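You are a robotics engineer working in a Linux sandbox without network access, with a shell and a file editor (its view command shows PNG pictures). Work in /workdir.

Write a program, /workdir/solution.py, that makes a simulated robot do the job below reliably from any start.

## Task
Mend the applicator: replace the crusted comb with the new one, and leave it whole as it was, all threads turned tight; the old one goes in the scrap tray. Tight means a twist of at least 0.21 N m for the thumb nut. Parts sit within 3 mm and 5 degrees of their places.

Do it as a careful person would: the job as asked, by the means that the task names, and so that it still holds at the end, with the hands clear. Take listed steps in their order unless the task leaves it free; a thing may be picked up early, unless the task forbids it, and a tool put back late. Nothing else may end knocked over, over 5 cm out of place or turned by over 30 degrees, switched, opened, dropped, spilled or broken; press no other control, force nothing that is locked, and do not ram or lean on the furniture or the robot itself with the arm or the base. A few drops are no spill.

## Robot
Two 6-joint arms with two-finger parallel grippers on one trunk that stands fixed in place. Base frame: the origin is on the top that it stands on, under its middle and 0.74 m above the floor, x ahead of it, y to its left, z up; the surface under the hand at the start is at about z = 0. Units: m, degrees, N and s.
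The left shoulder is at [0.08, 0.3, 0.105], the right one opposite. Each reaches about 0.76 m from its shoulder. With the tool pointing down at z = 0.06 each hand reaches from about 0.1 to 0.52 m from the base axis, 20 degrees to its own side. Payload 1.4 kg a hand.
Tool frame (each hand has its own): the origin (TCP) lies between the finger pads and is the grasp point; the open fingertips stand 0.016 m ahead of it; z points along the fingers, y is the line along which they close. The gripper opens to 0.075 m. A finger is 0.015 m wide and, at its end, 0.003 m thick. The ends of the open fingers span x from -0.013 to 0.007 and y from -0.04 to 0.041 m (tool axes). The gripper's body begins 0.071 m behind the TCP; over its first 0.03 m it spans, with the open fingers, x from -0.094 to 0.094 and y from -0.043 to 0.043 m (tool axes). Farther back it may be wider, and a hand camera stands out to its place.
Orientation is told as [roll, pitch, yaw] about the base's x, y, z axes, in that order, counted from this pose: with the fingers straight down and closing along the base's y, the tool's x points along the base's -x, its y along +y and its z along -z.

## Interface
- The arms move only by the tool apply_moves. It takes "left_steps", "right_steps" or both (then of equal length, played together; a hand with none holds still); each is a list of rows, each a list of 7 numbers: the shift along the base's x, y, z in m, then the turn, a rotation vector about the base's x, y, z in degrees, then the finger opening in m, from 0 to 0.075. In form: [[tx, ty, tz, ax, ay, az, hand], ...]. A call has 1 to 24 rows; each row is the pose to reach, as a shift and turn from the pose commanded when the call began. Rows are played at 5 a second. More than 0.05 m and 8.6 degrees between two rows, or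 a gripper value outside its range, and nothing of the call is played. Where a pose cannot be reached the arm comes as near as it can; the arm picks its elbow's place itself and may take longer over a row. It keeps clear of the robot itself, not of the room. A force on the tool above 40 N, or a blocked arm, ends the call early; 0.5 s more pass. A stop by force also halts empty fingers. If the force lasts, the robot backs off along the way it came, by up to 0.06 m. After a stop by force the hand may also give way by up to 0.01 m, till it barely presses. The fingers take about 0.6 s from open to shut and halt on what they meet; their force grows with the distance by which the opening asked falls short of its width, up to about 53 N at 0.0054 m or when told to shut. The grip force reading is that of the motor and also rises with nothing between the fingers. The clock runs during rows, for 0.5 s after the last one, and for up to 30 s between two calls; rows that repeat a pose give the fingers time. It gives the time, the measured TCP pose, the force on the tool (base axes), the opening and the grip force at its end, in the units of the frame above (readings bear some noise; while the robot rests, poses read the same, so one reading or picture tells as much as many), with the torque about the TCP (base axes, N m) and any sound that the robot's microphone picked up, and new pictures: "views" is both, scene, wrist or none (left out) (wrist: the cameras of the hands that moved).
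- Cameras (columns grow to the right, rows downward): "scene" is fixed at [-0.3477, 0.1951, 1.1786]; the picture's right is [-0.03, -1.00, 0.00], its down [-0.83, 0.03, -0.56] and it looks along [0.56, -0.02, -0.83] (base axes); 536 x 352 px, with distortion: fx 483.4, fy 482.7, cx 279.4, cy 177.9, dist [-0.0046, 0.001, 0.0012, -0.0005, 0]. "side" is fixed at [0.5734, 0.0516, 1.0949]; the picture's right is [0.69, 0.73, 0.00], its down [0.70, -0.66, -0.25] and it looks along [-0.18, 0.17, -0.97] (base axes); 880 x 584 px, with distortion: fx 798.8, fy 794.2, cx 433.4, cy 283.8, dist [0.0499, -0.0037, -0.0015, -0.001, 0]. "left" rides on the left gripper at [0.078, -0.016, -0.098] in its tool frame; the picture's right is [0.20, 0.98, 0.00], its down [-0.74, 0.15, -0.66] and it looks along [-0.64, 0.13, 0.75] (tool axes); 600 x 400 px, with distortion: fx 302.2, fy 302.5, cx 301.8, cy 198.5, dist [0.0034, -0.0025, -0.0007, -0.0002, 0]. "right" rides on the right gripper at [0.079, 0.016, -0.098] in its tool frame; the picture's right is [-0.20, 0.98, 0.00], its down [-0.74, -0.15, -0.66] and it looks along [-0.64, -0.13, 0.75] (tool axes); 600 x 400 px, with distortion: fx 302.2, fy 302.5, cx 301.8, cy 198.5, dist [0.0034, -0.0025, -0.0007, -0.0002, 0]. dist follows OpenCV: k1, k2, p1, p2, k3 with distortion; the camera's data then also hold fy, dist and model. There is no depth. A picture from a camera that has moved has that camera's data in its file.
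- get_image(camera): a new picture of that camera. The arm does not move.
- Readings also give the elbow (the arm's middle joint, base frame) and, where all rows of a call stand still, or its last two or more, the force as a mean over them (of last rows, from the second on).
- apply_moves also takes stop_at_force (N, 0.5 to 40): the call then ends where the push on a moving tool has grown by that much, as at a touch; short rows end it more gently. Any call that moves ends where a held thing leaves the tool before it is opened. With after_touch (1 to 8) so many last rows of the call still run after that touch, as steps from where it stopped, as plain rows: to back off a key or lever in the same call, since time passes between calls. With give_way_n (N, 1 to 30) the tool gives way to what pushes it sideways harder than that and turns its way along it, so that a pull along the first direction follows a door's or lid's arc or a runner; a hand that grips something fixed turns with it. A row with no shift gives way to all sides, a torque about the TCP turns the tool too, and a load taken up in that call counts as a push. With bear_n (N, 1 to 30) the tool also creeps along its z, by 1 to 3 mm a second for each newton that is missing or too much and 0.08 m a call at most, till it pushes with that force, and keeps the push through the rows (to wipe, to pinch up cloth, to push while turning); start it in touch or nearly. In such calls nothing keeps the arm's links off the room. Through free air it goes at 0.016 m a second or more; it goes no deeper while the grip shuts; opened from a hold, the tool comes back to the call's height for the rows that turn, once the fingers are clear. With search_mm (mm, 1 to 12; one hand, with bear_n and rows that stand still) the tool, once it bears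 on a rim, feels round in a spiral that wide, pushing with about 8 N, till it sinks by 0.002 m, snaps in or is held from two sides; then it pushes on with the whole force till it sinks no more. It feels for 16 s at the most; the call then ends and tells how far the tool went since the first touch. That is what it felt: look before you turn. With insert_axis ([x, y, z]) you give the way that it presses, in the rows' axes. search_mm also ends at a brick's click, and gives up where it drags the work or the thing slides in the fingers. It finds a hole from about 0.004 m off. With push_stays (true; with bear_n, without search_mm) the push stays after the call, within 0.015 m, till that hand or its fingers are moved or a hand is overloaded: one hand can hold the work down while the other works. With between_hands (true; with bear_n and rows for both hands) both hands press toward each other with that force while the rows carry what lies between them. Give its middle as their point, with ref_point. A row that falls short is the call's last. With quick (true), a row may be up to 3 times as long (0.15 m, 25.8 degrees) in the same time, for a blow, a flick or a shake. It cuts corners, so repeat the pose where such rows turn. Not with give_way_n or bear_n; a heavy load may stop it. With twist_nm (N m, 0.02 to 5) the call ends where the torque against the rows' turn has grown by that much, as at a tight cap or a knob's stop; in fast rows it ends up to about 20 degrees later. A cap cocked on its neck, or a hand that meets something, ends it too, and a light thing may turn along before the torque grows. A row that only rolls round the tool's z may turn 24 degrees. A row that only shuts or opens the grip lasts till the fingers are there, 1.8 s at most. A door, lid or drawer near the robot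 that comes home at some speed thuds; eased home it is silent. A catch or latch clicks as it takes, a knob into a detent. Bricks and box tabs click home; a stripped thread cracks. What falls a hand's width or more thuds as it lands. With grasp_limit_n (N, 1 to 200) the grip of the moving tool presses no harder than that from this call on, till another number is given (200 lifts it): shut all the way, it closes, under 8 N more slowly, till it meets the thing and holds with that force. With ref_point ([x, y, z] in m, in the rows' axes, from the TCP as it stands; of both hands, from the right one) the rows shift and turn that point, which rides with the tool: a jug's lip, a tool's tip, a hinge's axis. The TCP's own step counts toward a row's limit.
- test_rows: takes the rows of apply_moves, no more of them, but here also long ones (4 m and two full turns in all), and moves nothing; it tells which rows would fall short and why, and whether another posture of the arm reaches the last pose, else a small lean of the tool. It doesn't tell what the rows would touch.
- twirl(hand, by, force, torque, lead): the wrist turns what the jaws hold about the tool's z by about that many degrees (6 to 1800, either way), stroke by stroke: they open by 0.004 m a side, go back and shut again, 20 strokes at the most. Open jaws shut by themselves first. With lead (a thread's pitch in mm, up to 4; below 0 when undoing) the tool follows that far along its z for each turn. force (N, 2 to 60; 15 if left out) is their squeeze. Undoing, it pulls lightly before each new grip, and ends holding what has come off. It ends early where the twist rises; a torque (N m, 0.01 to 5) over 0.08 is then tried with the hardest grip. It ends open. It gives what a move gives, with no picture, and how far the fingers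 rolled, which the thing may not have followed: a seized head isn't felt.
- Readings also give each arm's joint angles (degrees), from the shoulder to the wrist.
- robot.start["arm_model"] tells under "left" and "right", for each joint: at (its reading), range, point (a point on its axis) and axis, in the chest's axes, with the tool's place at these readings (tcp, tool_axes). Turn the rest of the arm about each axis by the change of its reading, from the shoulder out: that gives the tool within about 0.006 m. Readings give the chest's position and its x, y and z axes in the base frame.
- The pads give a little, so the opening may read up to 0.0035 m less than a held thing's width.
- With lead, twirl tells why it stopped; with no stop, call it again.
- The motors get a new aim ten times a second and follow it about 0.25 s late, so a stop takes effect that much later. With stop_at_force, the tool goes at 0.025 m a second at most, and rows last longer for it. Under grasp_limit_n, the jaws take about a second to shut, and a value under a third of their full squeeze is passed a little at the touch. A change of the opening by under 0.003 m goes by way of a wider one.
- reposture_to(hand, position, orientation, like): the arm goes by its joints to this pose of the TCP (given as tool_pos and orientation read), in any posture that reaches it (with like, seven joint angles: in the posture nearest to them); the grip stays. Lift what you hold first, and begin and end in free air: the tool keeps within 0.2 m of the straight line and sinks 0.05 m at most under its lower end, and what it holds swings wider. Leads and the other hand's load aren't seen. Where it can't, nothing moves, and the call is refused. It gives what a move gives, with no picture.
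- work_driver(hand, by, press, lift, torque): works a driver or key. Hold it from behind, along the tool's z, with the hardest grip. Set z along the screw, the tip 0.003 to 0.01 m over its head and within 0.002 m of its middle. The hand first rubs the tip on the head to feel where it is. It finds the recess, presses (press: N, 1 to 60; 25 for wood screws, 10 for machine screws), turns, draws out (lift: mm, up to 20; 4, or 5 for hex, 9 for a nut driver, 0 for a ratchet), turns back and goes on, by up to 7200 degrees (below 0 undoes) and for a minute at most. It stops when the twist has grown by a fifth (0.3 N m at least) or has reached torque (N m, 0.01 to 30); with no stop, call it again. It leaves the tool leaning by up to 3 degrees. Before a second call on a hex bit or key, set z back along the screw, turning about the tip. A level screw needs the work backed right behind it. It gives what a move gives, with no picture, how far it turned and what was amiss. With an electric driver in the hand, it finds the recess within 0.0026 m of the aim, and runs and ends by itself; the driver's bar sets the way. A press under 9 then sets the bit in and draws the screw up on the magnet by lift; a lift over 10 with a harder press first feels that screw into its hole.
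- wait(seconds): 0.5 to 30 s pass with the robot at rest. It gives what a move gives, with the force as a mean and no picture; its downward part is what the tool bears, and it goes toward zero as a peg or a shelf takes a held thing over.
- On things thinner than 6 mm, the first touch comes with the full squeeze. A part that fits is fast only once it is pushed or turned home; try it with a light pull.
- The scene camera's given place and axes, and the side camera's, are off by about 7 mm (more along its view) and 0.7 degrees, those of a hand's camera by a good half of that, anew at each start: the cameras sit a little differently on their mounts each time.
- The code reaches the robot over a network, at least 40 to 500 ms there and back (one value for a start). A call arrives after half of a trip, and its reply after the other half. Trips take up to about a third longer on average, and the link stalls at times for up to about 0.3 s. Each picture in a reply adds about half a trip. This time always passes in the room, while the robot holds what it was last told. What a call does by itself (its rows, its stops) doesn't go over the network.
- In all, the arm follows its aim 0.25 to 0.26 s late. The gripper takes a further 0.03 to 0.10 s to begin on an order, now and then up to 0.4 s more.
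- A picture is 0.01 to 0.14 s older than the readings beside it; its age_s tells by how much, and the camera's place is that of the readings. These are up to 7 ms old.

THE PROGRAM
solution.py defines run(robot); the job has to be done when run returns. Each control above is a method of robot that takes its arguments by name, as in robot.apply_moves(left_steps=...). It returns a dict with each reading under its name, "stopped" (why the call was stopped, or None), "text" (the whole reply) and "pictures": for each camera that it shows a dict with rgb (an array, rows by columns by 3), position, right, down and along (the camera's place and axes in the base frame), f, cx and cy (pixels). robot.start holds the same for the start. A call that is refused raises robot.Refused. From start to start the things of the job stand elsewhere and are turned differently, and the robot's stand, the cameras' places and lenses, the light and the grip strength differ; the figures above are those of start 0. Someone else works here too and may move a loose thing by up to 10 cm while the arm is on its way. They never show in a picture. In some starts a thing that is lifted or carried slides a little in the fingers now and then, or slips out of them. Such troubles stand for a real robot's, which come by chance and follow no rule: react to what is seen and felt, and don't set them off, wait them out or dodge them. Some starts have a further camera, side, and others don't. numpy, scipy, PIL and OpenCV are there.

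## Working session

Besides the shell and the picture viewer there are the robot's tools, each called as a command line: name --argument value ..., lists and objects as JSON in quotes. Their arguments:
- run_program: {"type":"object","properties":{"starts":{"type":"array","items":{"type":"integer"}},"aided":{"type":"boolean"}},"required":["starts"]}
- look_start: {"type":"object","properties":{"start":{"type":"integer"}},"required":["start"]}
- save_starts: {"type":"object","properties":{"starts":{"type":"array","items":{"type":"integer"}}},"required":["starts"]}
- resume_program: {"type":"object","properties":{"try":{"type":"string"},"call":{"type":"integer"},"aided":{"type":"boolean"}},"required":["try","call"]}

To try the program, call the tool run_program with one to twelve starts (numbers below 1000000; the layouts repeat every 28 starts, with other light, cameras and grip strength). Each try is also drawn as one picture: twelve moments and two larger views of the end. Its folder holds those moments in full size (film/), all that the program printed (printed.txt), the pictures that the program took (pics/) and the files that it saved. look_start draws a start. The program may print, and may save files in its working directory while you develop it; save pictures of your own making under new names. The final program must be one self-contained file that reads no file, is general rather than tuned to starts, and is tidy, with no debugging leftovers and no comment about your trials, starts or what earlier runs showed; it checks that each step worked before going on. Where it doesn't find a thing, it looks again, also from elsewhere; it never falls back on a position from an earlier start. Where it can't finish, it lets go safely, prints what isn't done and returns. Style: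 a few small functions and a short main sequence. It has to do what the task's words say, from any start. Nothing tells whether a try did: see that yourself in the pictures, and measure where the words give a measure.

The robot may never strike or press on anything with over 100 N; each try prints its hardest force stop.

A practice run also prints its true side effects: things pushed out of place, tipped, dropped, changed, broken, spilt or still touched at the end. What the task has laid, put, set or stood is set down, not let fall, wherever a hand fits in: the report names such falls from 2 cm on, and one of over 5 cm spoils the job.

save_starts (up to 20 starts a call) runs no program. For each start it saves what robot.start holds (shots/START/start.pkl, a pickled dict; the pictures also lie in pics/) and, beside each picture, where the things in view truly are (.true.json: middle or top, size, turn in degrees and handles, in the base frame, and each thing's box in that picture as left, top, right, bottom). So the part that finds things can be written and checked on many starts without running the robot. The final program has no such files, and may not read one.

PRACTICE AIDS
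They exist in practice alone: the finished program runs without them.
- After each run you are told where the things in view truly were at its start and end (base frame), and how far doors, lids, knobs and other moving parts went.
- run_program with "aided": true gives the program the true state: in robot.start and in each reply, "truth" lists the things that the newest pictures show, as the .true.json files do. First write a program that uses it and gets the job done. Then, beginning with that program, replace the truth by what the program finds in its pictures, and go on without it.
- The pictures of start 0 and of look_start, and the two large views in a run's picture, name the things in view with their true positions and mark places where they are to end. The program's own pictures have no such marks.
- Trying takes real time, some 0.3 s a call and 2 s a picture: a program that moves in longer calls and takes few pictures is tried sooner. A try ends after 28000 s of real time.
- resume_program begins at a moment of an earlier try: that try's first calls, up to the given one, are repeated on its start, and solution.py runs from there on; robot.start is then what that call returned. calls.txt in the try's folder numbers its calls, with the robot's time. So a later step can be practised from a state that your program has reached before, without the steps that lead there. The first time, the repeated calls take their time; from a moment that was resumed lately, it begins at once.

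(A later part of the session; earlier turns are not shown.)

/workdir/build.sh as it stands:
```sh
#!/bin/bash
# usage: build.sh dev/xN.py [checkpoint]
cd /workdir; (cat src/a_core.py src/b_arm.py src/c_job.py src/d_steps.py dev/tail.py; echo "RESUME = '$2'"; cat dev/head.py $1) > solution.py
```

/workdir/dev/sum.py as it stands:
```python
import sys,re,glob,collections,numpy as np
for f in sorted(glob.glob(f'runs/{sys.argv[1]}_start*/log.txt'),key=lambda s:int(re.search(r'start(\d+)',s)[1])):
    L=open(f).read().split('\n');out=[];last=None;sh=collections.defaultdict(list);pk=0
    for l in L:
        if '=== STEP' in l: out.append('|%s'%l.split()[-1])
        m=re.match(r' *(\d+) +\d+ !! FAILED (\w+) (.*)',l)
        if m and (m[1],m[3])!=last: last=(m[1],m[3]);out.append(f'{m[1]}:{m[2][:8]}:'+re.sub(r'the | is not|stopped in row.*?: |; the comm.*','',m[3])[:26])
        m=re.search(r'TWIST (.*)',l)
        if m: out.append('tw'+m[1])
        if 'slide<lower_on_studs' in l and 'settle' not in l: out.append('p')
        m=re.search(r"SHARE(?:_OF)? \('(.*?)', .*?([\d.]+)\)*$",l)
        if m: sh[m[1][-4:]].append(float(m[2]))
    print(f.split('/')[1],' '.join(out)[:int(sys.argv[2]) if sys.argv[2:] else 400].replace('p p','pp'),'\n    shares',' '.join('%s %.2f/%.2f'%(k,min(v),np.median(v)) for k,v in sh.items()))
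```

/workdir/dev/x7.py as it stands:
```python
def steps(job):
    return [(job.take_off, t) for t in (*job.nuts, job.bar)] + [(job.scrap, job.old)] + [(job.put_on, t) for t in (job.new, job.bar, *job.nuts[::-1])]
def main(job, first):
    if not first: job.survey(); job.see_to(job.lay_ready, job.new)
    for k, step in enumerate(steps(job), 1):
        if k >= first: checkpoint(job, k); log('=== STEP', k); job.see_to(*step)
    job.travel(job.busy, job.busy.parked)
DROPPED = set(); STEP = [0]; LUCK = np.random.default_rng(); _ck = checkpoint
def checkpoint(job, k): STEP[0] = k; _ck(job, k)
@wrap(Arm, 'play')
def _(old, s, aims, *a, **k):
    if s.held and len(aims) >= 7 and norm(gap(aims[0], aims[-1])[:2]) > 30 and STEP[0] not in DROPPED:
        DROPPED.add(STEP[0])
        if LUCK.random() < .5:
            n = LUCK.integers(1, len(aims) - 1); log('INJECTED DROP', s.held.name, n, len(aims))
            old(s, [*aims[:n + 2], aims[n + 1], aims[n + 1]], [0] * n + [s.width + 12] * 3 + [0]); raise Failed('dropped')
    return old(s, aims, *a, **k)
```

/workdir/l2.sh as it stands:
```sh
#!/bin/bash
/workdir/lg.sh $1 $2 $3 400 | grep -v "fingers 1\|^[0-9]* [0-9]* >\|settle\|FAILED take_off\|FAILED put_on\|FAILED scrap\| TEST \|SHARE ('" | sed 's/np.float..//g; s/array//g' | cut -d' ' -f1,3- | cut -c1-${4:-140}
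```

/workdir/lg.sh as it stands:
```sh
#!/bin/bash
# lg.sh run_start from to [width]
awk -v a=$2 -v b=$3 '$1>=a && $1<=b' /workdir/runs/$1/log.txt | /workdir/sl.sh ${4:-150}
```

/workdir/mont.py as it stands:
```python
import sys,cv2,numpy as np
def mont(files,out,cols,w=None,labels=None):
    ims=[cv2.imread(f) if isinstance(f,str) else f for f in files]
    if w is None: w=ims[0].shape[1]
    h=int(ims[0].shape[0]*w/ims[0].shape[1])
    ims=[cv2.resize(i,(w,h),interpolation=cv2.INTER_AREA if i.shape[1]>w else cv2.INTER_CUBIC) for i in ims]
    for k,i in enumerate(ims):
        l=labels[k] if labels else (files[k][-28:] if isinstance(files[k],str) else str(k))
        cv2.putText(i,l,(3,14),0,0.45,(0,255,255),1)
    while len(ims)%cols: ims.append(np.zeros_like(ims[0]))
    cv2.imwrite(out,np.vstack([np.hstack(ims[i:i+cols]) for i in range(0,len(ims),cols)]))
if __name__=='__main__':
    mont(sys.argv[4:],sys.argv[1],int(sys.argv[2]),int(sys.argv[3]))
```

```bash
cd /workdir && ./l2.sh 028_start104 60 110 200;  python dev/sum.py 028 600 | grep -v shares
```

```text
 0 > find_again second nut
 0 > find second nut
 0 > recognise second nut
 240 l travel<recognise 3 at [240.8 194.5 135.8] err [1.3 -1.7 0.8 -0. 0. 0.] F [2.2 -1.4 1.2] Mz 0.05 w 74.9 0.1 
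 240 SPOT ('second nut' 1 (0.84) ([281.2 179.1 65.5 0.5 -1.7 33.4]))
 243 l travel<recognise 4 at [246.7 198.1 136.2] err [-1.4 0.4 1.2 0.3 0.3 -0.6] F [-0.1 0.3 -0.8] Mz -0.04 w 74.9 0.1 
 243 fit applicator 4 n 471 share 0.65 change [4.3 2.1 4.6 -0.6 1.9 -0.] local [271. 247.7 -0. -0. -0.1 -89.7]
 252 l travel<recognise 33 at [212.5 215.9 135.6] err [-2.4 0.5 0.6 -0.3 0.3 0.1] F [-0.1 -1.4 0.5] Mz 0.04 w 74.9 0.0 
 252 fit applicator 4 n 262 share 0.68 change [-3.5 -1.9 2.1 0.3 -0.7 -0.] local [271. 248.3 -0. -0. -0.1 -89.9]
 252 SPOT ('second nut' 2 (0.87) ([284.9 177.2 77.5 -4.4 -17.  -27.2]))
 252 fit applicator 5 n 312 share 0.53 change [-0.6 0.3 0. -0. -0.1 -0.] local [270.9 246.4 -0. -0.1 -0.1 -89.7]
 252 FIND_AGAIN ('second nut' ([280.4 179.2 86.4]) 'tilt' (65.0) 2 [])
 252 === STEP 2
 252 > take_off second nut
 252 > plan second nut
 252 > reach_for second nut
 288 l travel<reach_for 19 at [283.8 181.8 145.6] err [-1.9 1. 0.2 0.4 -0.5 -0.5] F [-2.2 -0.4 -0.6] Mz -0.01 w 37.8 0.0 
 288 fit applicator 4 n 687 share 0.70 change [1.2 -0.6 0.5 0.9 0.5 -0.2] local [270.6 246.2 -0. -0.1 -0.1 -89.4]
 288 fit second nut 1 n 124 share 0.51 change [-1.9 -0.7 -1.1 -1.3 4.5 2.] local [273.8 178.1 83.5 -59.5 49. -82.8]
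 288 SHARE_OF ('brass' 19 (1.0))
 292 fit applicator 4 n 556 share 0.66 change [0.3 0.4 -0.5 -0.1 -0. 0.1] local [269.9 246.3 -0. -0.1 -0.1 -89.4]
 292 fit second nut 1 n 122 share 0.51 change [-0.4 -0. -0.5 -0.6 3.3 0.8] local [274.3 178.1 83.8 -61.4 52.3 -82.5]
 292 SHARE_OF ('brass' 19 (1.0))
 294 fit applicator 4 n 469 share 0.74 change [0.4 -0.4 0.1 0. 0. -0.] local [269.9 246.3 -0. -0.1 -0.1 -89.4]
 294 fit second nut 1 n 118 share 0.53 change [-1.1 -1.4 0.4 0.7 2.3 -0.7] local [275.1 176.6 83.2 -63.8 53.4 -81.1]
 294 SHARE_OF ('brass' 19 (1.0))
 296 > take second nut
 297 l grip<take 1 at [290.9 177.8 95.2] err [0.4 -0.2 1.6 -0.1 -0.1 -0.4] F [-0.8 0.0 0.2] Mz 0.03 w 28.0 55.4 
 298 l slide<take 3 at [291.6 177.5 112.9] err [0.8 -0.3 -2.9 0.2 0.3 -0.2] F [0.4 -0.1 -0.7] Mz -0.03 w 28.0 55.6 
 298 fit second nut 1 n 84 share 0.55 change [-0.9 -1.7 -0.6 -0.8 0.8 1.] local [8.9 -1.3 16.7 39.9 41.7 82.9]
 298 > set_down
 303 l travel<set_down 17 at [125.7 69.4 67.] err [2.1 -0.7 0.4 0.2 -0.3 0.3] F [-1.3 0.2 -0.2] Mz 0.09 w 28.0 56.4 
 303 fit second nut 1 n 83 share 0.52 change [1.6 -0.2 1.3 0.3 0.7 -0.4] local [10.4 -1.5 18. 40.8 41.8 82.5]
 303 SHARE_OF ('table' 17 (1.0))
 306 l slide<set_down 7 at [125. 66.7 26.4] err [1.5 -2.9 5.9 -0.2 -0.1 0.] F [0.4 1.1 6.3] Mz 0.02 w 28.0 55.7 
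 307 l grip<release<set_down 1 at [124.4 67.4 24.] err [0.9 -2.2 3.4 0.3 -0.1 -0.2] F [0.9 -0.5 1.8] Mz 0.03 w 43.1 0.1 
 308 l slide<rise<release 4 at [123.2 67.5 67.8] err [-1.2 0.1 -1.2 -0. -0.1 -0.3] F [0.0 2.5 -2.6] Mz 0.0 w 43.1 0.1 
 308 > find_again second nut
 308 > find second nut
 308 > recognise second nut
 313 l travel<recognise 16 at [104.3 135.5 135.9] err [0.2 -0.9 1. -0.2 0.6 -0.3] F [0.6 -2.1 0.7] Mz 0.03 w 75.1 0.1 
 313 SPOT ('second nut' 1 (1.0) ([130.  68.  0.  0.  0.  172.6]))
 315 l travel<recognise 3 at [110. 136.1 76.2] err [1. -1.6 1.3 -0.1 0.3 -0.6] F [0.7 -0.9 1.2] Mz -0.03 w 75.1 0.0 
100 fit applicator 4 n 226 share 0.55 change [-0.8 0.5 -1.2 -0.4 -0.4 0.] local [269.9 246.3 -0. -0.1 -0.1 -89.4]
104 l travel<recognise 8 at [132.5 69.6 77.8] err [0.9 -0.3 2.8 -0.2 0. -0.6] F [-2.5 -1.3 0.7] Mz 0.01 w 75.1 0.0 
105 fit applicator 4 n 3 merit -inf share 0.00 change [0. 0. 0. 0. 0. 0.] local [269.9 246.3 -0. -0.1 -0.1 -89.4]
105 SPOT ('second nut' 2 (1.0) ([127.6 70.3 0.  0.  0.  22.]))
105 FIND_AGAIN ('second nut' ([127.1 66.8 8.9]) 'tilt' (0.0) 0.2 [])
105 === STEP 3
108 l travel<reach_for 13 at [272.7 244. 129.6] err [2.8 -2.7 -0.3 -0.3 -0.2 -0.4] F [3.3 -1.4 2.4] Mz 0.06 w 35.0 0.1 
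109 fit applicator 4 n 420 share 0.62 change [-1.5 -1.7 1.6 -0.6 -0.2 0.] local [270.1 246.7 -0. -0.1 -0.1 -89.5]
028_start104 |2 |3 |4 |5 pp |6 p |7 p tw0.47 |8 p tw0.58 
```

```bash
cd /workdir && sed -i 's/LUCK.random() < .5/LUCK.random() < .35/' dev/x7.py && ./build.sh dev/x7.py
```

```text
(no output)
```

run_program --starts '[108,112,113,114,115,116,117,118,119,120]'

```text
start 108: the program ran to its end; ended at 1614 s after 966 calls; force stops 0; side effects: comb old was dropped, not set down; picture: runs/029_start108/film.png
truly, at the start (base frame, m): new comb middle [0.079, 0.109, 0.011], turned 123.0 degrees; clamp bar middle [0.297, 0.127, 0.066], turned -135.0 degrees; thumb nut middle [0.346, 0.177, 0.081], turned -135.0 degrees; thumb nut middle [0.247, 0.078, 0.081], turned -135.0 degrees; crusted comb middle [0.293, 0.132, 0.066], turned -135.0 degrees; comb scrap top [0.513, 0.364, 0.004], turned -135.0 degrees; scrap tray middle [0.513, 0.364, 0.015], turned -135.0 degrees; duct tape middle [0.191, -0.474, 0.024], turned -135.0 degrees; applicator leaflet middle [0.448, -0.072, 0.133], turned -116.0 degrees
truly, at the end (base frame, m): new comb middle [0.289, 0.363, 0.011], turned 69.0 degrees; clamp bar middle [0.132, -0.109, 0.006], turned -177.0 degrees; thumb nut middle [0.181, 0.172, 0.009], turned -46.0 degrees; thumb nut middle [0.154, -0.017, 0.009], turned -56.0 degrees; crusted comb middle [0.484, 0.27, 0.028], turned -62.0 degrees; comb scrap top [0.512, 0.364, 0.004], turned -135.0 degrees; scrap tray middle [0.512, 0.364, 0.015], turned -135.0 degrees; duct tape middle [0.191, -0.474, 0.024], turned -135.0 degrees; applicator leaflet middle [0.457, -0.079, 0.133], turned -119.0 degrees
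FAIL Failed('the crusted comb is not where it was')

start 112: the program ran to its end; ended at 2065 s after 1435 calls; force stops 1, the hardest at 40 N; side effects: none; picture: runs/029_start112/film.png
truly, at the start (base frame, m): new comb middle [0.201, -0.023, 0.011], turned -119.0 degrees; clamp bar middle [0.403, 0.163, 0.066], turned -135.0 degrees; thumb nut middle [0.453, 0.212, 0.081], turned -135.0 degrees; thumb nut middle [0.354, 0.113, 0.081], turned -135.0 degrees; crusted comb middle [0.399, 0.167, 0.066], turned -135.0 degrees; comb scrap top [0.619, 0.4, 0.004], turned -135.0 degrees; duct tape middle [0.297, -0.438, 0.024], turned -135.0 degrees; applicator leaflet middle [0.527, -0.087, 0.133], turned -144.0 degrees; scrap tray middle [0.619, 0.4, 0.015], turned -135.0 degrees
truly, at the end (base frame, m): new comb middle [0.494, 0.021, 0.004], turned -146.0 degrees; clamp bar middle [0.346, 0.364, 0.006], turned -145.0 degrees; thumb nut middle [0.354, 0.271, 0.009], turned -15.0 degrees; thumb nut middle [0.282, 0.219, 0.009], turned -26.0 degrees; crusted comb middle [0.614, 0.405, 0.015], turned -135.0 degrees; comb scrap top [0.619, 0.4, 0.004], turned -135.0 degrees; duct tape middle [0.297, -0.438, 0.024], turned -135.0 degrees; applicator leaflet middle [0.545, -0.11, 0.133], turned -146.0 degrees; scrap tray middle [0.619, 0.4, 0.015], turned -135.0 degrees
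FAIL Failed('the new comb was not found')

start 113: the program ran to its end; ended at 880 s after 521 calls; force stops 0; side effects: none; picture: runs/029_start113/film.png
truly, at the start (base frame, m): new comb middle [0.215, 0.008, 0.011], turned 156.0 degrees; clamp bar middle [0.403, 0.163, 0.066], turned -135.0 degrees; thumb nut middle [0.453, 0.212, 0.081], turned -135.0 degrees; thumb nut middle [0.354, 0.113, 0.081], turned -135.0 degrees; crusted comb middle [0.399, 0.167, 0.066], turned -135.0 degrees; comb scrap top [0.619, 0.4, 0.004], turned -135.0 degrees; duct tape middle [0.297, -0.438, 0.024], turned -135.0 degrees; scrap tray middle [0.619, 0.4, 0.015], turned -135.0 degrees; applicator leaflet middle [0.656, -0.034, 0.133], turned -137.0 degrees
truly, at the end (base frame, m): new comb middle [0.399, 0.167, 0.066], turned -135.0 degrees; clamp bar middle [0.403, 0.162, 0.066], turned -135.0 degrees; thumb nut middle [0.453, 0.212, 0.081], turned 165.0 degrees; thumb nut middle [0.354, 0.113, 0.081], turned -149.0 degrees; crusted comb middle [0.622, 0.403, 0.015], turned 46.0 degrees; comb scrap top [0.619, 0.4, 0.004], turned -135.0 degrees; duct tape middle [0.297, -0.438, 0.024], turned -135.0 degrees; applicator leaflet middle [0.656, -0.034, 0.133], turned -137.0 degrees; scrap tray middle [0.619, 0.4, 0.015], turned -135.0 degrees

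start 114: the program ran to its end; ended at 465 s after 236 calls; force stops 0; side effects: comb nut1 is still touched; picture: runs/029_start114/film.png
truly, at the start (base frame, m): new comb middle [0.321, -0.213, 0.011], turned 116.0 degrees; clamp bar middle [0.32, 0.2, 0.066], turned -90.0 degrees; thumb nut middle [0.32, 0.27, 0.081], turned -90.0 degrees; thumb nut middle [0.32, 0.13, 0.081], turned -90.0 degrees; crusted comb middle [0.314, 0.2, 0.066], turned -90.0 degrees; comb scrap top [0.305, 0.52, 0.004], turned -90.0 degrees; applicator leaflet middle [0.625, 0.254, 0.133], turned -90.0 degrees; scrap tray middle [0.305, 0.52, 0.015], turned -90.0 degrees; duct tape middle [0.67, -0.3, 0.024], turned -90.0 degrees
truly, at the end (base frame, m): new comb middle [0.189, 0.008, 0.011], turned 92.0 degrees; clamp bar middle [0.32, 0.2, 0.066], turned -90.0 degrees; thumb nut middle [0.44, 0.263, 0.009], turned 13.0 degrees; thumb nut middle [0.228, 0.171, 0.096], turned -36.0 degrees; crusted comb middle [0.315, 0.2, 0.066], turned -90.0 degrees; comb scrap top [0.305, 0.52, 0.004], turned -90.0 degrees; scrap tray middle [0.305, 0.52, 0.015], turned -90.0 degrees; applicator leaflet middle [0.625, 0.254, 0.133], turned -90.0 degrees
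FAIL Failed('there is no place for the second nut')

start 115: the program ran to its end; ended at 1041 s after 600 calls; force stops 0; side effects: none; picture: runs/029_start115/film.png
truly, at the start (base frame, m): new comb middle [0.188, -0.15, 0.011], turned -37.0 degrees; clamp bar middle [0.297, 0.057, 0.066], turned -135.0 degrees; thumb nut middle [0.346, 0.106, 0.081], turned -135.0 degrees; thumb nut middle [0.247, 0.007, 0.081], turned -135.0 degrees; crusted comb middle [0.293, 0.061, 0.066], turned -135.0 degrees; comb scrap top [0.513, 0.293, 0.004], turned -135.0 degrees; scrap tray middle [0.513, 0.293, 0.015], turned -135.0 degrees; applicator leaflet middle [0.539, -0.172, 0.133], turned -132.0 degrees
truly, at the end (base frame, m): new comb middle [0.293, 0.061, 0.066], turned -135.0 degrees; clamp bar middle [0.298, 0.057, 0.066], turned -135.0 degrees; thumb nut middle [0.346, 0.106, 0.081], turned 118.0 degrees; thumb nut middle [0.247, 0.007, 0.081], turned -161.0 degrees; crusted comb middle [0.513, 0.289, 0.015], turned 44.0 degrees; comb scrap top [0.513, 0.293, 0.004], turned -135.0 degrees; applicator leaflet middle [0.539, -0.172, 0.133], turned -132.0 degrees; duct tape middle [0.191, -0.544, 0.024], turned -135.0 degrees; scrap tray middle [0.513, 0.293, 0.015], turned -135.0 degrees

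start 116: the program ran to its end; ended at 631 s after 452 calls; force stops 0; side effects: none; picture: runs/029_start116/film.png
truly, at the start (base frame, m): new comb middle [0.226, 0.17, 0.011], turned -97.0 degrees; clamp bar middle [0.368, 0.127, 0.066], turned -135.0 degrees; thumb nut middle [0.417, 0.177, 0.081], turned -135.0 degrees; thumb nut middle [0.318, 0.078, 0.081], turned -135.0 degrees; crusted comb middle [0.363, 0.132, 0.066], turned -135.0 degrees; comb scrap top [0.583, 0.364, 0.004], turned -135.0 degrees; scrap tray middle [0.583, 0.364, 0.015], turned -135.0 degrees; applicator leaflet middle [0.484, -0.084, 0.133], turned -144.0 degrees; duct tape middle [0.262, -0.474, 0.024], turned -135.0 degrees
truly, at the end (base frame, m): new comb middle [0.365, 0.132, 0.066], turned -135.0 degrees; clamp bar middle [0.368, 0.126, 0.066], turned -135.0 degrees; thumb nut middle [0.417, 0.177, 0.081], turned -77.0 degrees; thumb nut middle [0.318, 0.078, 0.081], turned -109.0 degrees; crusted comb middle [0.579, 0.358, 0.015], turned 44.0 degrees; comb scrap top [0.583, 0.364, 0.004], turned -135.0 degrees; applicator leaflet middle [0.484, -0.084, 0.133], turned -144.0 degrees; duct tape middle [0.262, -0.474, 0.024], turned -135.0 degrees; scrap tray middle [0.583, 0.364, 0.015], turned -135.0 degrees

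start 117: the program ran to its end; ended at 4843 s after 2494 calls; force stops 2, the hardest at 43 N; side effects: none; picture: runs/029_start117/film.png
truly, at the start (base frame, m): new comb middle [0.24, -0.178, 0.011], turned -149.0 degrees; clamp bar middle [0.32, 0.2, 0.066], turned -90.0 degrees; thumb nut middle [0.32, 0.27, 0.081], turned -90.0 degrees; thumb nut middle [0.32, 0.13, 0.081], turned -90.0 degrees; crusted comb middle [0.314, 0.2, 0.066], turned -90.0 degrees; comb scrap top [0.305, 0.52, 0.004], turned -90.0 degrees; applicator leaflet middle [0.594, 0.14, 0.133], turned -98.0 degrees; scrap tray middle [0.305, 0.52, 0.015], turned -90.0 degrees; duct tape middle [0.67, -0.3, 0.024], turned -90.0 degrees
truly, at the end (base frame, m): new comb middle [0.314, 0.201, 0.066], turned -89.0 degrees; clamp bar middle [0.327, 0.162, 0.073], turned -79.0 degrees; thumb nut middle [0.212, 0.265, 0.009], turned -6.0 degrees; thumb nut middle [0.275, -0.041, 0.009], turned 34.0 degrees; crusted comb middle [0.311, 0.521, 0.015], turned 90.0 degrees; comb scrap top [0.305, 0.52, 0.004], turned -90.0 degrees; applicator leaflet middle [0.594, 0.14, 0.133], turned -98.0 degrees; scrap tray middle [0.305, 0.52, 0.015], turned -90.0 degrees
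FAIL Failed('the clamp bar is not where it was')

start 118: the program ran to its end; ended at 1834 s after 1113 calls; force stops 0; side effects: none; picture: runs/029_start118/film.png
truly, at the start (base frame, m): new comb middle [0.186, -0.055, 0.011], turned 131.0 degrees; clamp bar middle [0.32, 0.2, 0.066], turned -90.0 degrees; thumb nut middle [0.32, 0.27, 0.081], turned -90.0 degrees; thumb nut middle [0.32, 0.13, 0.081], turned -90.0 degrees; crusted comb middle [0.314, 0.2, 0.066], turned -90.0 degrees; comb scrap top [0.305, 0.52, 0.004], turned -90.0 degrees; applicator leaflet middle [0.602, 0.14, 0.133], turned -108.0 degrees; scrap tray middle [0.305, 0.52, 0.015], turned -90.0 degrees; duct tape middle [0.67, -0.3, 0.024], turned -90.0 degrees
truly, at the end (base frame, m): new comb middle [0.339, -0.027, 0.004], turned 179.0 degrees; clamp bar middle [0.132, 0.549, 0.006], turned -73.0 degrees; thumb nut middle [0.436, 0.289, 0.009], turned 9.0 degrees; thumb nut middle [0.192, 0.116, 0.009], turned 8.0 degrees; crusted comb middle [0.312, 0.524, 0.015], turned 90.0 degrees; comb scrap top [0.305, 0.52, 0.004], turned -90.0 degrees; applicator leaflet middle [0.602, 0.14, 0.133], turned -108.0 degrees
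FAIL Failed('the new comb is not where it was')

start 119: the program ran to its end; ended at 1041 s after 588 calls; force stops 1, the hardest at 40 N; side effects: none; picture: runs/029_start119/film.png
truly, at the start (base frame, m): new comb middle [0.227, -0.117, 0.011], turned 150.0 degrees; clamp bar middle [0.32, 0.2, 0.066], turned -90.0 degrees; thumb nut middle [0.32, 0.27, 0.081], turned -90.0 degrees; thumb nut middle [0.32, 0.13, 0.081], turned -90.0 degrees; crusted comb middle [0.314, 0.2, 0.066], turned -90.0 degrees; comb scrap top [0.305, 0.52, 0.004], turned -90.0 degrees; scrap tray middle [0.305, 0.52, 0.015], turned -90.0 degrees; applicator leaflet middle [0.61, 0.104, 0.133], turned -83.0 degrees; duct tape middle [0.67, -0.3, 0.024], turned -90.0 degrees
truly, at the end (base frame, m): new comb middle [0.315, 0.201, 0.066], turned -90.0 degrees; clamp bar middle [0.32, 0.2, 0.066], turned -90.0 degrees; thumb nut middle [0.32, 0.27, 0.081], turned -117.0 degrees; thumb nut middle [0.32, 0.13, 0.081], turned -8.0 degrees; crusted comb middle [0.304, 0.525, 0.015], turned 90.0 degrees; comb scrap top [0.305, 0.52, 0.004], turned -90.0 degrees; scrap tray middle [0.305, 0.52, 0.015], turned -90.0 degrees; duct tape middle [0.67, -0.3, 0.024], turned -90.0 degrees; applicator leaflet middle [0.61, 0.104, 0.133], turned -83.0 degrees

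start 120: the program ran to its end; ended at 935 s after 296 calls; force stops 0; side effects: none; picture: runs/029_start120/film.png
truly, at the start (base frame, m): new comb middle [0.231, 0.019, 0.011], turned -22.0 degrees; clamp bar middle [0.27, 0.25, 0.066], turned -90.0 degrees; thumb nut middle [0.27, 0.32, 0.081], turned -90.0 degrees; thumb nut middle [0.27, 0.18, 0.081], turned -90.0 degrees; crusted comb middle [0.264, 0.25, 0.066], turned -90.0 degrees; comb scrap top [0.255, 0.57, 0.004], turned -90.0 degrees; applicator leaflet middle [0.564, 0.244, 0.133], turned -95.0 degrees; duct tape middle [0.62, -0.25, 0.024], turned -90.0 degrees; scrap tray middle [0.255, 0.57, 0.015], turned -90.0 degrees
truly, at the end (base frame, m): new comb middle [0.231, 0.019, 0.011], turned -22.0 degrees; clamp bar middle [0.27, 0.25, 0.066], turned -90.0 degrees; thumb nut middle [0.452, 0.222, 0.015], turned 161.0 degrees; thumb nut middle [0.27, 0.18, 0.081], turned -90.0 degrees; crusted comb middle [0.264, 0.25, 0.066], turned -90.0 degrees; comb scrap top [0.255, 0.57, 0.004], turned -90.0 degrees; applicator leaflet middle [0.564, 0.244, 0.133], turned -95.0 degrees; scrap tray middle [0.255, 0.57, 0.015], turned -90.0 degrees
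FAIL Failed('no hand can get at the first nut')
```

```bash
cd /workdir; for s in 108 112 114 117 118 120 113 115 116 119; do echo "== $s"; grep -E "INJECTED|=== STEP|FIND_AGAIN|left the tool|!! FAILED" runs/029_start$s/log.txt | grep -v "FAILED take_off\|FAILED put_on\|FAILED scrap\| travel<\|FAILED unscrew" | sed 's/np.float..//g; s/array//g; s/  */ /g' | cut -c1-110 | head -24; done
```

```text
== 108
 35 57 === STEP 1
 86 169 === STEP 2
136 278 === STEP 3
155 306 === STEP 4
168 321 INJECTED DROP crusted comb 10 24
169 326 !! FAILED set_down dropped
230 425 FIND_AGAIN ('crusted comb', ([475.8, 239. , 53.1]), 'tilt', (9.0), 2, [])
244 448 !! FAILED reach_for the arm fell short
273 498 FIND_AGAIN ('crusted comb', ([477.3, 238.9, 45.2]), 'tilt', (13.0), 2, [])
284 517 !! FAILED reach_for the arm fell short
367 670 FIND_AGAIN ('crusted comb', ([475.9, 245. , 48.2]), 'tilt', (7.0), 2, [])
389 701 !! FAILED take the fingers missed the crusted comb
450 802 FIND_AGAIN ('crusted comb', ([477.5, 240.9, 52.9]), 'tilt', (12.0), 2, [])
466 826 !! FAILED reach_for the crusted comb is not where it was
493 871 FIND_AGAIN ('crusted comb', ([471.7, 242.7, 44.3]), 'tilt', (7.0), 2, [])
523 911 !! FAILED take the fingers missed the crusted comb
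614 1077 FIND_AGAIN ('crusted comb', ([462.5, 236.5, 38.2]), 'tilt', (5.0), 2, [])
630 1100 !! FAILED reach_for the crusted comb is not where it was
689 1201 FIND_AGAIN ('crusted comb', ([469.5, 251.6, 43.1]), 'tilt', (7.0), 2, [])
710 1226 !! FAILED reach_for the crusted comb is not where it was
737 1273 FIND_AGAIN ('crusted comb', ([486.8, 266.3, 41. ]), 'tilt', (19.0), 2, [])
754 1294 !! FAILED take the fingers missed the crusted comb
768 1311 FIND_AGAIN ('crusted comb', ([481.8, 263.6, 33. ]), 'tilt', (12.0), 2, [])
776 1321 !! FAILED reach_for the crusted comb is not where it was
== 112
 15 19 === STEP 1
 65 118 === STEP 2
116 218 === STEP 3
135 239 === STEP 4
181 298 === STEP 5
195 314 INJECTED DROP new comb 17 24
196 320 !! FAILED lower_on_studs dropped
207 332 FIND_AGAIN ('new comb', ([474.3, 44.9, 29.1]), 'tilt', (28.0), 2, [])
218 345 FIND_AGAIN ('new comb', ([474.6, 42.6, 13.9]), 'tilt', (2.0), 2, [])
239 368 !! FAILED take stopped in row 1 (left hand): the force on the tool passed its limit at 40 N (the readi
273 415 FIND_AGAIN ('new comb', ([487.8, 27.4, 11. ]), 'tilt', (0.0), 0.2, [])
295 442 !! FAILED take the fingers missed the new comb
435 648 !! FAILED find the new comb was not found
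435 648 !! FAILED find_again the new comb was not found
530 784 FIND_AGAIN ('new comb', ([489.5, 27. , 24.9]), 'tilt', (13.0), 2, [])
579 845 FIND_AGAIN ('new comb', ([489. , 27. , 23.7]), 'tilt', (19.0), 2, [])
584 856 !! FAILED reach_for the new comb is not where it was
717 1051 !! FAILED find the new comb was not found
717 1051 !! FAILED find_again the new comb was not found
842 1231 !! FAILED find the new comb was not found
842 1231 !! FAILED find_again the new comb was not found
969 1409 !! FAILED find the new comb was not found
969 1409 !! FAILED find_again the new comb was not found
1089 1573 FIND_AGAIN ('new comb', ([489.9, 24.5, 11. ]), 'tilt', (0.0), 0.2, [])
== 114
 29 48 INJECTED DROP new comb 14 16
 30 54 !! FAILED set_down dropped
 42 70 FIND_AGAIN ('new comb', ([177. , 5.9, 11. ]), 'tilt', (0.0), 0.2, [])
 44 70 === STEP 1
101 185 === STEP 2
146 279 INJECTED DROP second nut 7 12
147 283 !! FAILED set_down dropped
168 324 FIND_AGAIN ('second nut', ([ 606.3, -261.4, 21. ]), 'tilt', (2.0), 2, [])
189 379 !! FAILED set_down the second nut did not come down
194 386 !! FAILED set_down the second nut did not come down
194 386 !! FAILED free_hand the second nut did not come down
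199 398 !! FAILED set_down the second nut did not come down
199 398 !! FAILED free_hand the second nut did not come down
205 411 !! FAILED set_down the second nut did not come down
205 411 !! FAILED free_hand the second nut did not come down
210 420 !! FAILED set_down the second nut did not come down
210 420 !! FAILED free_hand the second nut did not come down
215 431 !! FAILED set_down the second nut did not come down
215 431 !! FAILED free_hand the second nut did not come down
221 444 !! FAILED set_down the second nut did not come down
221 444 !! FAILED free_hand the second nut did not come down
226 454 !! FAILED set_down the second nut did not come down
226 454 !! FAILED free_hand the second nut did not come down
228 457 !! FAILED free_hand there is no place for the second nut
== 117
 35 57 === STEP 1
 80 163 INJECTED DROP first nut 1 12
 81 166 !! FAILED set_down dropped
 93 184 FIND_AGAIN ('first nut', ([258.3, 297.9, 9.2]), 'tilt', (179.0), 2, [])
111 232 !! FAILED reach_for stopped in row 1 (left hand): the force on the tool passed its limit at 43 N (the 
126 260 FIND_AGAIN ('first nut', ([258.8, 297.8, 9.1]), 'tilt', (179.0), 2, [])
154 330 FIND_AGAIN ('first nut', ([210.6, 262.7, 8.9]), 'tilt', (0.0), 0.2, [])
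154 330 === STEP 2
205 466 INJECTED DROP second nut 11 14
206 471 !! FAILED set_down dropped
219 501 FIND_AGAIN ('second nut', ([247.3, -3.1, 14. ]), 'tilt', (179.0), 2, [])
228 543 !! FAILED reach_for stopped in row 2 (left hand): the force on the tool passed its limit at 40 N (the 
240 564 FIND_AGAIN ('second nut', ([247.4, -2.8, 9.2]), 'tilt', (179.0), 2, [])
249 606 !! FAILED reach_for the second nut is not where it was
261 626 FIND_AGAIN ('second nut', ([247.1, -3.4, 9.2]), 'tilt', (179.0), 2, [])
270 670 !! FAILED reach_for the second nut is not where it was
282 689 FIND_AGAIN ('second nut', ([246.8, -3.2, 9.2]), 'tilt', (179.0), 2, [])
315 774 FIND_AGAIN ('second nut', ([275.2, -44.4, 8.9]), 'tilt', (0.0), 0.2, [])
315 774 === STEP 3
329 821 INJECTED DROP clamp bar 7 20
330 826 !! FAILED set_down dropped
341 840 FIND_AGAIN ('clamp bar', ([408.1, 153.4, 5.9]), 'tilt', (0.0), 0.2, [])
341 840 === STEP 4
365 879 === STEP 5
== 118
 15 22 === STEP 1
 64 126 === STEP 2
115 231 === STEP 3
128 245 INJECTED DROP clamp bar 18 28
129 251 !! FAILED set_down dropped
140 266 FIND_AGAIN ('clamp bar', ([283.3, 477. , 26.1]), 'tilt', (7.0), 2, [])
158 289 === STEP 4
171 305 INJECTED DROP crusted comb 6 29
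172 308 !! FAILED set_down dropped
333 568 !! FAILED find the crusted comb was not found
333 568 !! FAILED find_again the crusted comb was not found
444 749 FIND_AGAIN ('crusted comb', ([429.1, 162.8, 31.8]), 'tilt', (34.0), 2, [])
529 876 FIND_AGAIN ('crusted comb', ([428.1, 159.3, 33.4]), 'tilt', (30.0), 2, [])
559 922 === STEP 5
577 942 INJECTED DROP new comb 15 26
578 948 !! FAILED lower_on_studs dropped
617 1019 FIND_AGAIN ('new comb', ([338. , -28.6, 19.5]), 'tilt', (11.0), 2, [])
626 1031 !! FAILED reach_for the new comb is not where it was
638 1049 FIND_AGAIN ('new comb', ([339.1, -28.3, 21.3]), 'tilt', (15.0), 2, [])
642 1055 !! FAILED reach_for the new comb is not where it was
670 1106 FIND_AGAIN ('new comb', ([337.8, -26.6, 11. ]), 'tilt', (0.0), 0.2, [])
674 1112 !! FAILED reach_for the new comb is not where it was
687 1135 FIND_AGAIN ('new comb', ([337.5, -28.8, 19.8]), 'tilt', (12.0), 2, [])
699 1151 !! FAILED take the fingers missed the new comb
== 120
 15 20 === STEP 1
 59 109 INJECTED DROP first nut 5 14
 60 113 !! FAILED set_down dropped
113 233 FIND_AGAIN ('first nut', ([446.9, 219.4, 14.3]), 'tilt', (90.0), 2, [])
127 288 FIND_AGAIN ('first nut', ([447.8, 217.5, 14.5]), 'tilt', (91.0), 2, [])
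140 339 FIND_AGAIN ('first nut', ([446.7, 217.7, 14.3]), 'tilt', (90.0), 2, [])
153 390 FIND_AGAIN ('first nut', ([446.9, 217.4, 14.3]), 'tilt', (90.0), 2, [])
167 447 FIND_AGAIN ('first nut', ([447.3, 218.4, 14.4]), 'tilt', (91.0), 2, [])
180 499 FIND_AGAIN ('first nut', ([447. , 217.9, 14.3]), 'tilt', (90.0), 2, [])
194 557 FIND_AGAIN ('first nut', ([446.7, 217.3, 14.3]), 'tilt', (90.0), 2, [])
234 687 FIND_AGAIN ('first nut', ([447.3, 218.8, 14.4]), 'tilt', (90.0), 2, [])
247 737 FIND_AGAIN ('first nut', ([448.2, 217.5, 14.8]), 'tilt', (93.0), 2, [])
260 789 FIND_AGAIN ('first nut', ([448.5, 219.2, 14.4]), 'tilt', (90.0), 2, [])
271 836 FIND_AGAIN ('first nut', ([449.4, 218.9, 14.8]), 'tilt', (93.0), 2, [])
283 884 FIND_AGAIN ('first nut', ([446.8, 217.1, 14.3]), 'tilt', (90.0), 2, [])
296 935 FIND_AGAIN ('first nut', ([446.4, 218.4, 14.4]), 'tilt', (90.0), 2, [])
 if k >= first: checkpoint(job, k); log('=== STEP', k); job.see_to(*step)
== 113
 15 22 === STEP 1
 66 137 === STEP 2
117 248 === STEP 3
137 275 === STEP 4
150 292 INJECTED DROP crusted comb 26 28
152 301 !! FAILED set_down dropped
180 345 FIND_AGAIN ('crusted comb', ([453.7, 45.1, 11. ]), 'tilt', (0.0), 0.2, [])
204 384 === STEP 5
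235 430 === STEP 6
248 446 INJECTED DROP clamp bar 1 12
249 450 !! FAILED lower_on_studs dropped
262 472 FIND_AGAIN ('clamp bar', ([347.5, 369.5, 5.9]), 'tilt', (0.0), 0.2, [])
291 511 === STEP 7
409 693 === STEP 8
== 115
 15 23 === STEP 1
 65 131 === STEP 2
115 242 === STEP 3
128 259 INJECTED DROP clamp bar 14 19
129 265 !! FAILED set_down dropped
141 281 FIND_AGAIN ('clamp bar', ([323.7, 289.7, 5.9]), 'tilt', (0.0), 0.2, [])
141 281 === STEP 4
165 316 === STEP 5
178 334 INJECTED DROP new comb 12 22
179 340 !! FAILED lower_on_studs dropped
190 354 FIND_AGAIN ('new comb', ([97. , 6.2, 26.2]), 'tilt', (6.0), 2, [])
220 400 === STEP 6
233 416 INJECTED DROP clamp bar 12 14
234 422 !! FAILED lower_on_studs dropped
253 451 FIND_AGAIN ('clamp bar', ([248.1, 140.4, 5.9]), 'tilt', (0.0), 0.2, [])
301 520 === STEP 7
420 694 === STEP 8
433 712 INJECTED DROP first nut 5 11
434 716 !! FAILED lower_on_studs dropped
447 735 FIND_AGAIN ('first nut', ([306.6, 250.8, 9.2]), 'tilt', (179.0), 2, [])
484 826 FIND_AGAIN ('first nut', ([327. , 211.3, 8.9]), 'tilt', (0.0), 0.2, [])
== 116
 15 18 === STEP 1
 66 118 === STEP 2
117 216 === STEP 3
136 239 === STEP 4
160 269 === STEP 5
192 302 === STEP 6
223 333 === STEP 7
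338 478 === STEP 8
== 119
 15 23 === STEP 1
 69 141 INJECTED DROP first nut 15 19
 70 147 !! FAILED set_down dropped
 81 163 FIND_AGAIN ('first nut', ([107.1, 165.3, 13.6]), 'tilt', (179.0), 2, [])
107 228 !! FAILED set_down the arm fell short
109 230 !! FAILED free_hand stopped in row 2 (left hand): the force on the tool passed its limit at 40 N (the 
120 250 FIND_AGAIN ('first nut', ([128.6, 68.3, 16.2]), 'tilt', (1.0), 2, [])
139 303 === STEP 2
189 410 === STEP 3
210 440 === STEP 4
234 476 === STEP 5
271 535 === STEP 6
300 576 === STEP 7
312 591 l slide<take<f 6 at [185.9 138.5 64.5] err [ 0.9 0.5 -2.2 0.1 0.3 -0.2] F [-0.6, 0.4, 0.6] Mz -0.02 w 
312 591 !! FAILED take stopped in row 6 (left hand): the held thing left the tool; the commanded pose is now t
325 608 FIND_AGAIN ('second nut', ([184.4, 126.2, 8.9]), 'tilt', (0.0), 0.2, [])
439 801 === STEP 8
452 816 INJECTED DROP first nut 10 18
453 820 !! FAILED lower_on_studs dropped
468 837 FIND_AGAIN ('first nut', ([145. , 171.5, 8.9]), 'tilt', (0.0), 0.2, [])
```

```bash
cd /workdir && ls runs/029_start108/film runs/029_start108/pics | head -30 | tr '\n' ' '; f(){ ls runs/029_start$1/pics/*left* | sed -n "$2p"; }; ls runs/029_start108/fit* | tr '\n' ' ' | sed 's/runs.029_start108.fit//g; s/.jpg//g'; for s in 112 114 117 118 120; do echo; echo $s; ls runs/029_start$s/fit* | tr '\n' ' ' | sed "s/runs.029_start$s.fit//g; s/.jpg//g" | cut -c1-700; done
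```

```text
runs/029_start108/film: 00_0s.png 01_74s.png 02_139s.png 03_267s.png 04_473s.png 05_617s.png 06_778s.png 07_938s.png 08_1127s.png 09_1419s.png 10_1504s.png 11_1614s.png  runs/029_start108/pics: 000_left.json 000_left.png 000_right.json 000_right.png 000_scene.json 000_scene.png 000_side.json 000_side.png 002_left.json 002_left.png 003_scene.json 003_scene.png 004_side.json 004_side.png 008_left.json 000 002 007 010 013 017 020 022 026 029 033 038 041 043 080 082 086 089 091 093 130 132 136 140 142 144 149 151 155 159 162 164 168 174 178 181 184 186 191 194 197 200 203 207 211 214 217 219 224 227 230 233 234 238 249 252 255 258 260 265 269 273 276 277 281 289 292 295 298 301 306 309 313 317 320 323 326 329 333 335 340 343 346 349 352 356 360 363 367 370 371 375 377 384 394 397 400 403 406 411 414 417 420 423 426 429 432 435 437 442 446 450 454 455 459 466 471 474 477 480 482 487 490 493 497 498 502 509 516 528 531 534 537 539 544 547 551 555 558 561 565 567 572 575 579 582 585 588 592 596 600 602 607 610 614 618 619 623 630 635 638 641 644 646 651 654 657 660 663 666 670 673 676 678 683 686 689 692 693 697 703 710 715 718 721 724 726 731 734 737 740 741 745 749 752 759 762 765 768 771 772 776 781 784 787 790 792 797 800 803 806 807 811 817 821 828 831 834 837 839 844 847 850 853 856 859 862 863 867 871 878 883 886 890 893 895 900 903 906 911 914 917 919 924 927 930 933 934 939 942 945 948 950 955 959 962 965 966 
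112
000 002 007 010 013 017 020 022 059 061 065 068 070 073 1000 1005 1008 1011 1014 1017 1020 1022 1027 1030 1034 1038 1041 1045 1047 1052 1055 1058 1061 1064 1067 1069 1074 1077 1080 1083 1086 1089 1093 1098 110 1101 1104 1106 1111 1114 1118 112 1122 1125 1128 1130 1135 1138 1141 1144 1147 1151 1153 1158 116 1161 1164 1167 1170 1174 1176 1181 1184 1188 1192 1195 1199 120 1202 1207 1210 1213 1216 1219 1223 1226 1229 123 1233 1237 1240 1243 1248 125 1251 1254 1256 1261 1264 1267 1270 1272 1277 1280 1283 1286 1289 129 1293 1298 1301 1304 1306 131 1311 1314 1316 1321 1324 1327 1330 1333 1336 1338 1343 1346 1349 135 1352 1355 1358 1361 1366 1369 1372 1375 1378 1382 1385 1388 139 1392 1395 1400 1403

114
000 002 008 012 015 019 022 025 029 035 038 042 046 050 052 095 097 101 104 107 109 146 152 154 160 164 168 172 174 179 186 188 191 193 196 198 201 204 207 209 212 214 217 220 223 225 228 230 232 234 236 

117
000 002 007 010 013 018 021 023 027 029 033 038 041 043 080 086 089 093 097 100 1002 1004 1010 1013 1016 1020 1023 1026 1030 1033 1036 1039 1042 1045 1050 1053 1056 1058 1064 1067 107 1070 1074 1077 1080 1083 1085 1090 1093 1096 1100 1104 1107 1111 1114 1117 1119 1124 1127 1130 1134 1137 1141 1145 1148 1151 1154 1160 1164 1167 117 1171 1174 1177 1182 1186 1189 1191 1196 1199 1202 1206 1209 1212 1216 1219 122 1223 1226 1229 1233 1238 1240 1246 1249 1252 1256 1259 126 1263 1266 1268 1273 1276 1279 1283 1286 1289 1293 1296 1299 130 1301 1306 1310 1314 1318 1322 1325 1328 1330 1336 134 1340 1344 1348 1351 1354 1358 136 1362 1365 1368 1374 1377 1380 1384 1389 1393 1396 1399 140 1405 1409 1412 141

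118
000 002 007 010 013 017 019 021 058 060 064 067 069 072 1001 1005 1009 1011 1016 1019 1023 1025 1030 1033 1037 1041 1043 1046 1051 1054 1058 1060 1065 1069 1073 1076 1079 1083 1085 109 1090 1094 1098 1102 1105 1109 111 1113 115 119 122 124 128 134 137 140 144 146 148 152 154 158 163 165 167 171 177 180 183 187 189 194 198 202 206 209 212 215 217 222 225 228 231 235 238 241 243 248 252 255 259 262 266 271 274 277 279 285 288 291 294 297 301 303 308 311 314 317 320 324 327 330 333 338 341 344 347 349 354 357 360 363 365 370 373 376 379 382 384 389 392 395 399 402 405 408 414 418 421 424 427 431 433 438 441 444 449 452 454 459 462 466 470 473 476 478 483 486 489 492 494 499 502 505 509 512 515 

120
000 002 007 010 013 017 020 022 059 065 068 072 074 080 083 086 090 094 096 101 105 109 113 119 123 127 133 136 140 145 149 153 159 163 167 173 176 180 186 190 194 199 203 206 208 214 219 223 227 230 234 239 243 247 252 256 260 265 268 271 276 279 283 288 292 296 
```

```bash
cd /workdir && ./l2.sh 029_start108 168 245 150 | grep -v "travel<\|fit applicator"; python mont.py tmp/m.png 3 600 runs/029_start108/fit{168,174,178,181,227,230,234,238,377}.jpg
```

```text
168 fit crusted comb 1 n 194 share 0.72 change [0.7 -0.2 0.1 -0.2 -0.2 0.1] local [-19.1 29.1 24.6 0.1 -0.9 -179.7]
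168 INJECTED DROP crusted comb 10 24
169 !! FAILED set_down dropped
170 l gripree_hand 1 at [427.3 247.9 191.8] err [0.1 0.1 -1.9 -0.1 0.3 0.3] F [-0.5 -0.4 -0.4] Mz 0.02 w 9.9 0.1 
171 l slide<riseree_hand 1 at [427.1 246.5 191.7] err [-0.2 -1.5 -1.1 0.2 0.1 -0.2] F [-6.1 -0.3 -3.9] Mz -0.03 w 9.9 0.0 
174 SPOT ('scrap tray' 1 (0.32) ([506.6 346.2 0.  0.  0.  38.9]))
174 fit scrap tray 1 n 66 share 0.67 change [1.7 -9.2 -3.8 5.4 2.7 -1.3] local [509.3 351.6 -0. -0. 0. 44.5]
174 fit scrap tray 1 n 66 share 0.67 change [1.7 -9.2 -3.8 5.4 2.7 -1.3] local [509.3 351.6 -0. -0. -0. -135.5]
178 SPOT ('crusted comb' 1 (0.57) ([501.  302.7 32.3 -3.4 24.6 -6.5]))
184 SPOT ('crusted comb' 2 (0.45) ([469.7 237.  32.9 -2.7 5.3 66.]))
188 SPOT ('crusted comb' 1 (0.68) ([492.6 257.9 24.5 9.  -11.2 91.4]))
188 SPOT ('crusted comb' 1 (0.55) ([463.7 211.1 47.4 -5.3 18.8 33.1]))
188 SPOT ('crusted comb' 1 (0.74) ([474.6 251.3 14.4 -3.5 5.9 64.9]))
191 SPOT ('crusted comb' 1 (0.7) ([502.3 264.4 8.1 -1.3 1.9 70.4]))
197 SPOT ('crusted comb' 2 (0.58) ([476.2 243.4 33.2 -9.5 -5.1 -112.9]))
200 SPOT ('crusted comb' 1 (0.75) ([487.5 245.3 17.  -11.5 -13.3 -119.]))
207 SPOT ('crusted comb' 2 (0.62) ([474.1 246.6 34.4 -7.3 10.4 64.6]))
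211 SPOT ('crusted comb' 1 (0.58) ([486.1 224.7 19.5 -4.6 -4.8 -111.]))
217 SPOT ('crusted comb' 2 (0.55) ([512.  261.7 5.8 -1.7 -1.1 -110.6]))
221 SPOT ('crusted comb' 1 (0.69) ([500.9 253.  14.2 -8.2 -7.8 -116.6]))
221 SPOT ('crusted comb' 1 (0.55) ([486.8 236.3 22.6 -3.1 17.2 21.3]))
221 SPOT ('crusted comb' 1 (0.76) ([476.2 260.3 44.  -13.9 30.6 60.8]))
224 SPOT ('crusted comb' 1 (0.81) ([493.5 258.8 5.3 -3.7 5.4 64.8]))
230 SPOT ('crusted comb' 2 (0.71) ([469.1 239.9 38.2 -1.7 5.3 66.4]))
230 FIND_AGAIN ('crusted comb' ([475.8 239.  53.1]) 'tilt' (9.0) 2 [])
233 fit scrap tray 1 n 143 share 0.83 change [-3.6 3.3 -0.6 -0.2 0.8 0.9] local [514.9 352.3 0. 0.1 0.1 44.5]
233 SHARE_OF ('red' 36 (0.75))
234 fit crusted comb 1 n 289 share 0.60 change [-1.2 -0.2 -1.2 1.1 3.9 0.2] local [469.1 240.4 44. 6.4 11.1 65.7]
234 SHARE_OF ('grey' 36 (0.98))
238 fit crusted comb 1 n 191 share 0.61 change [-0.5 1.8 0.8 -0.3 -0.3 0.4] local [468. 241.1 43.6 6.9 11.3 65.2]
238 SHARE_OF ('grey' 36 (0.91))
244 !! FAILED reach_for the arm fell short
245 l gripree_hand 1 at [447.7 253.2 90.6] err [-0.7 -0.1 0.3 0. 0. 0.] F [1.3 -0.4 0.1] Mz 0.0 w 33.1 0.0 
```

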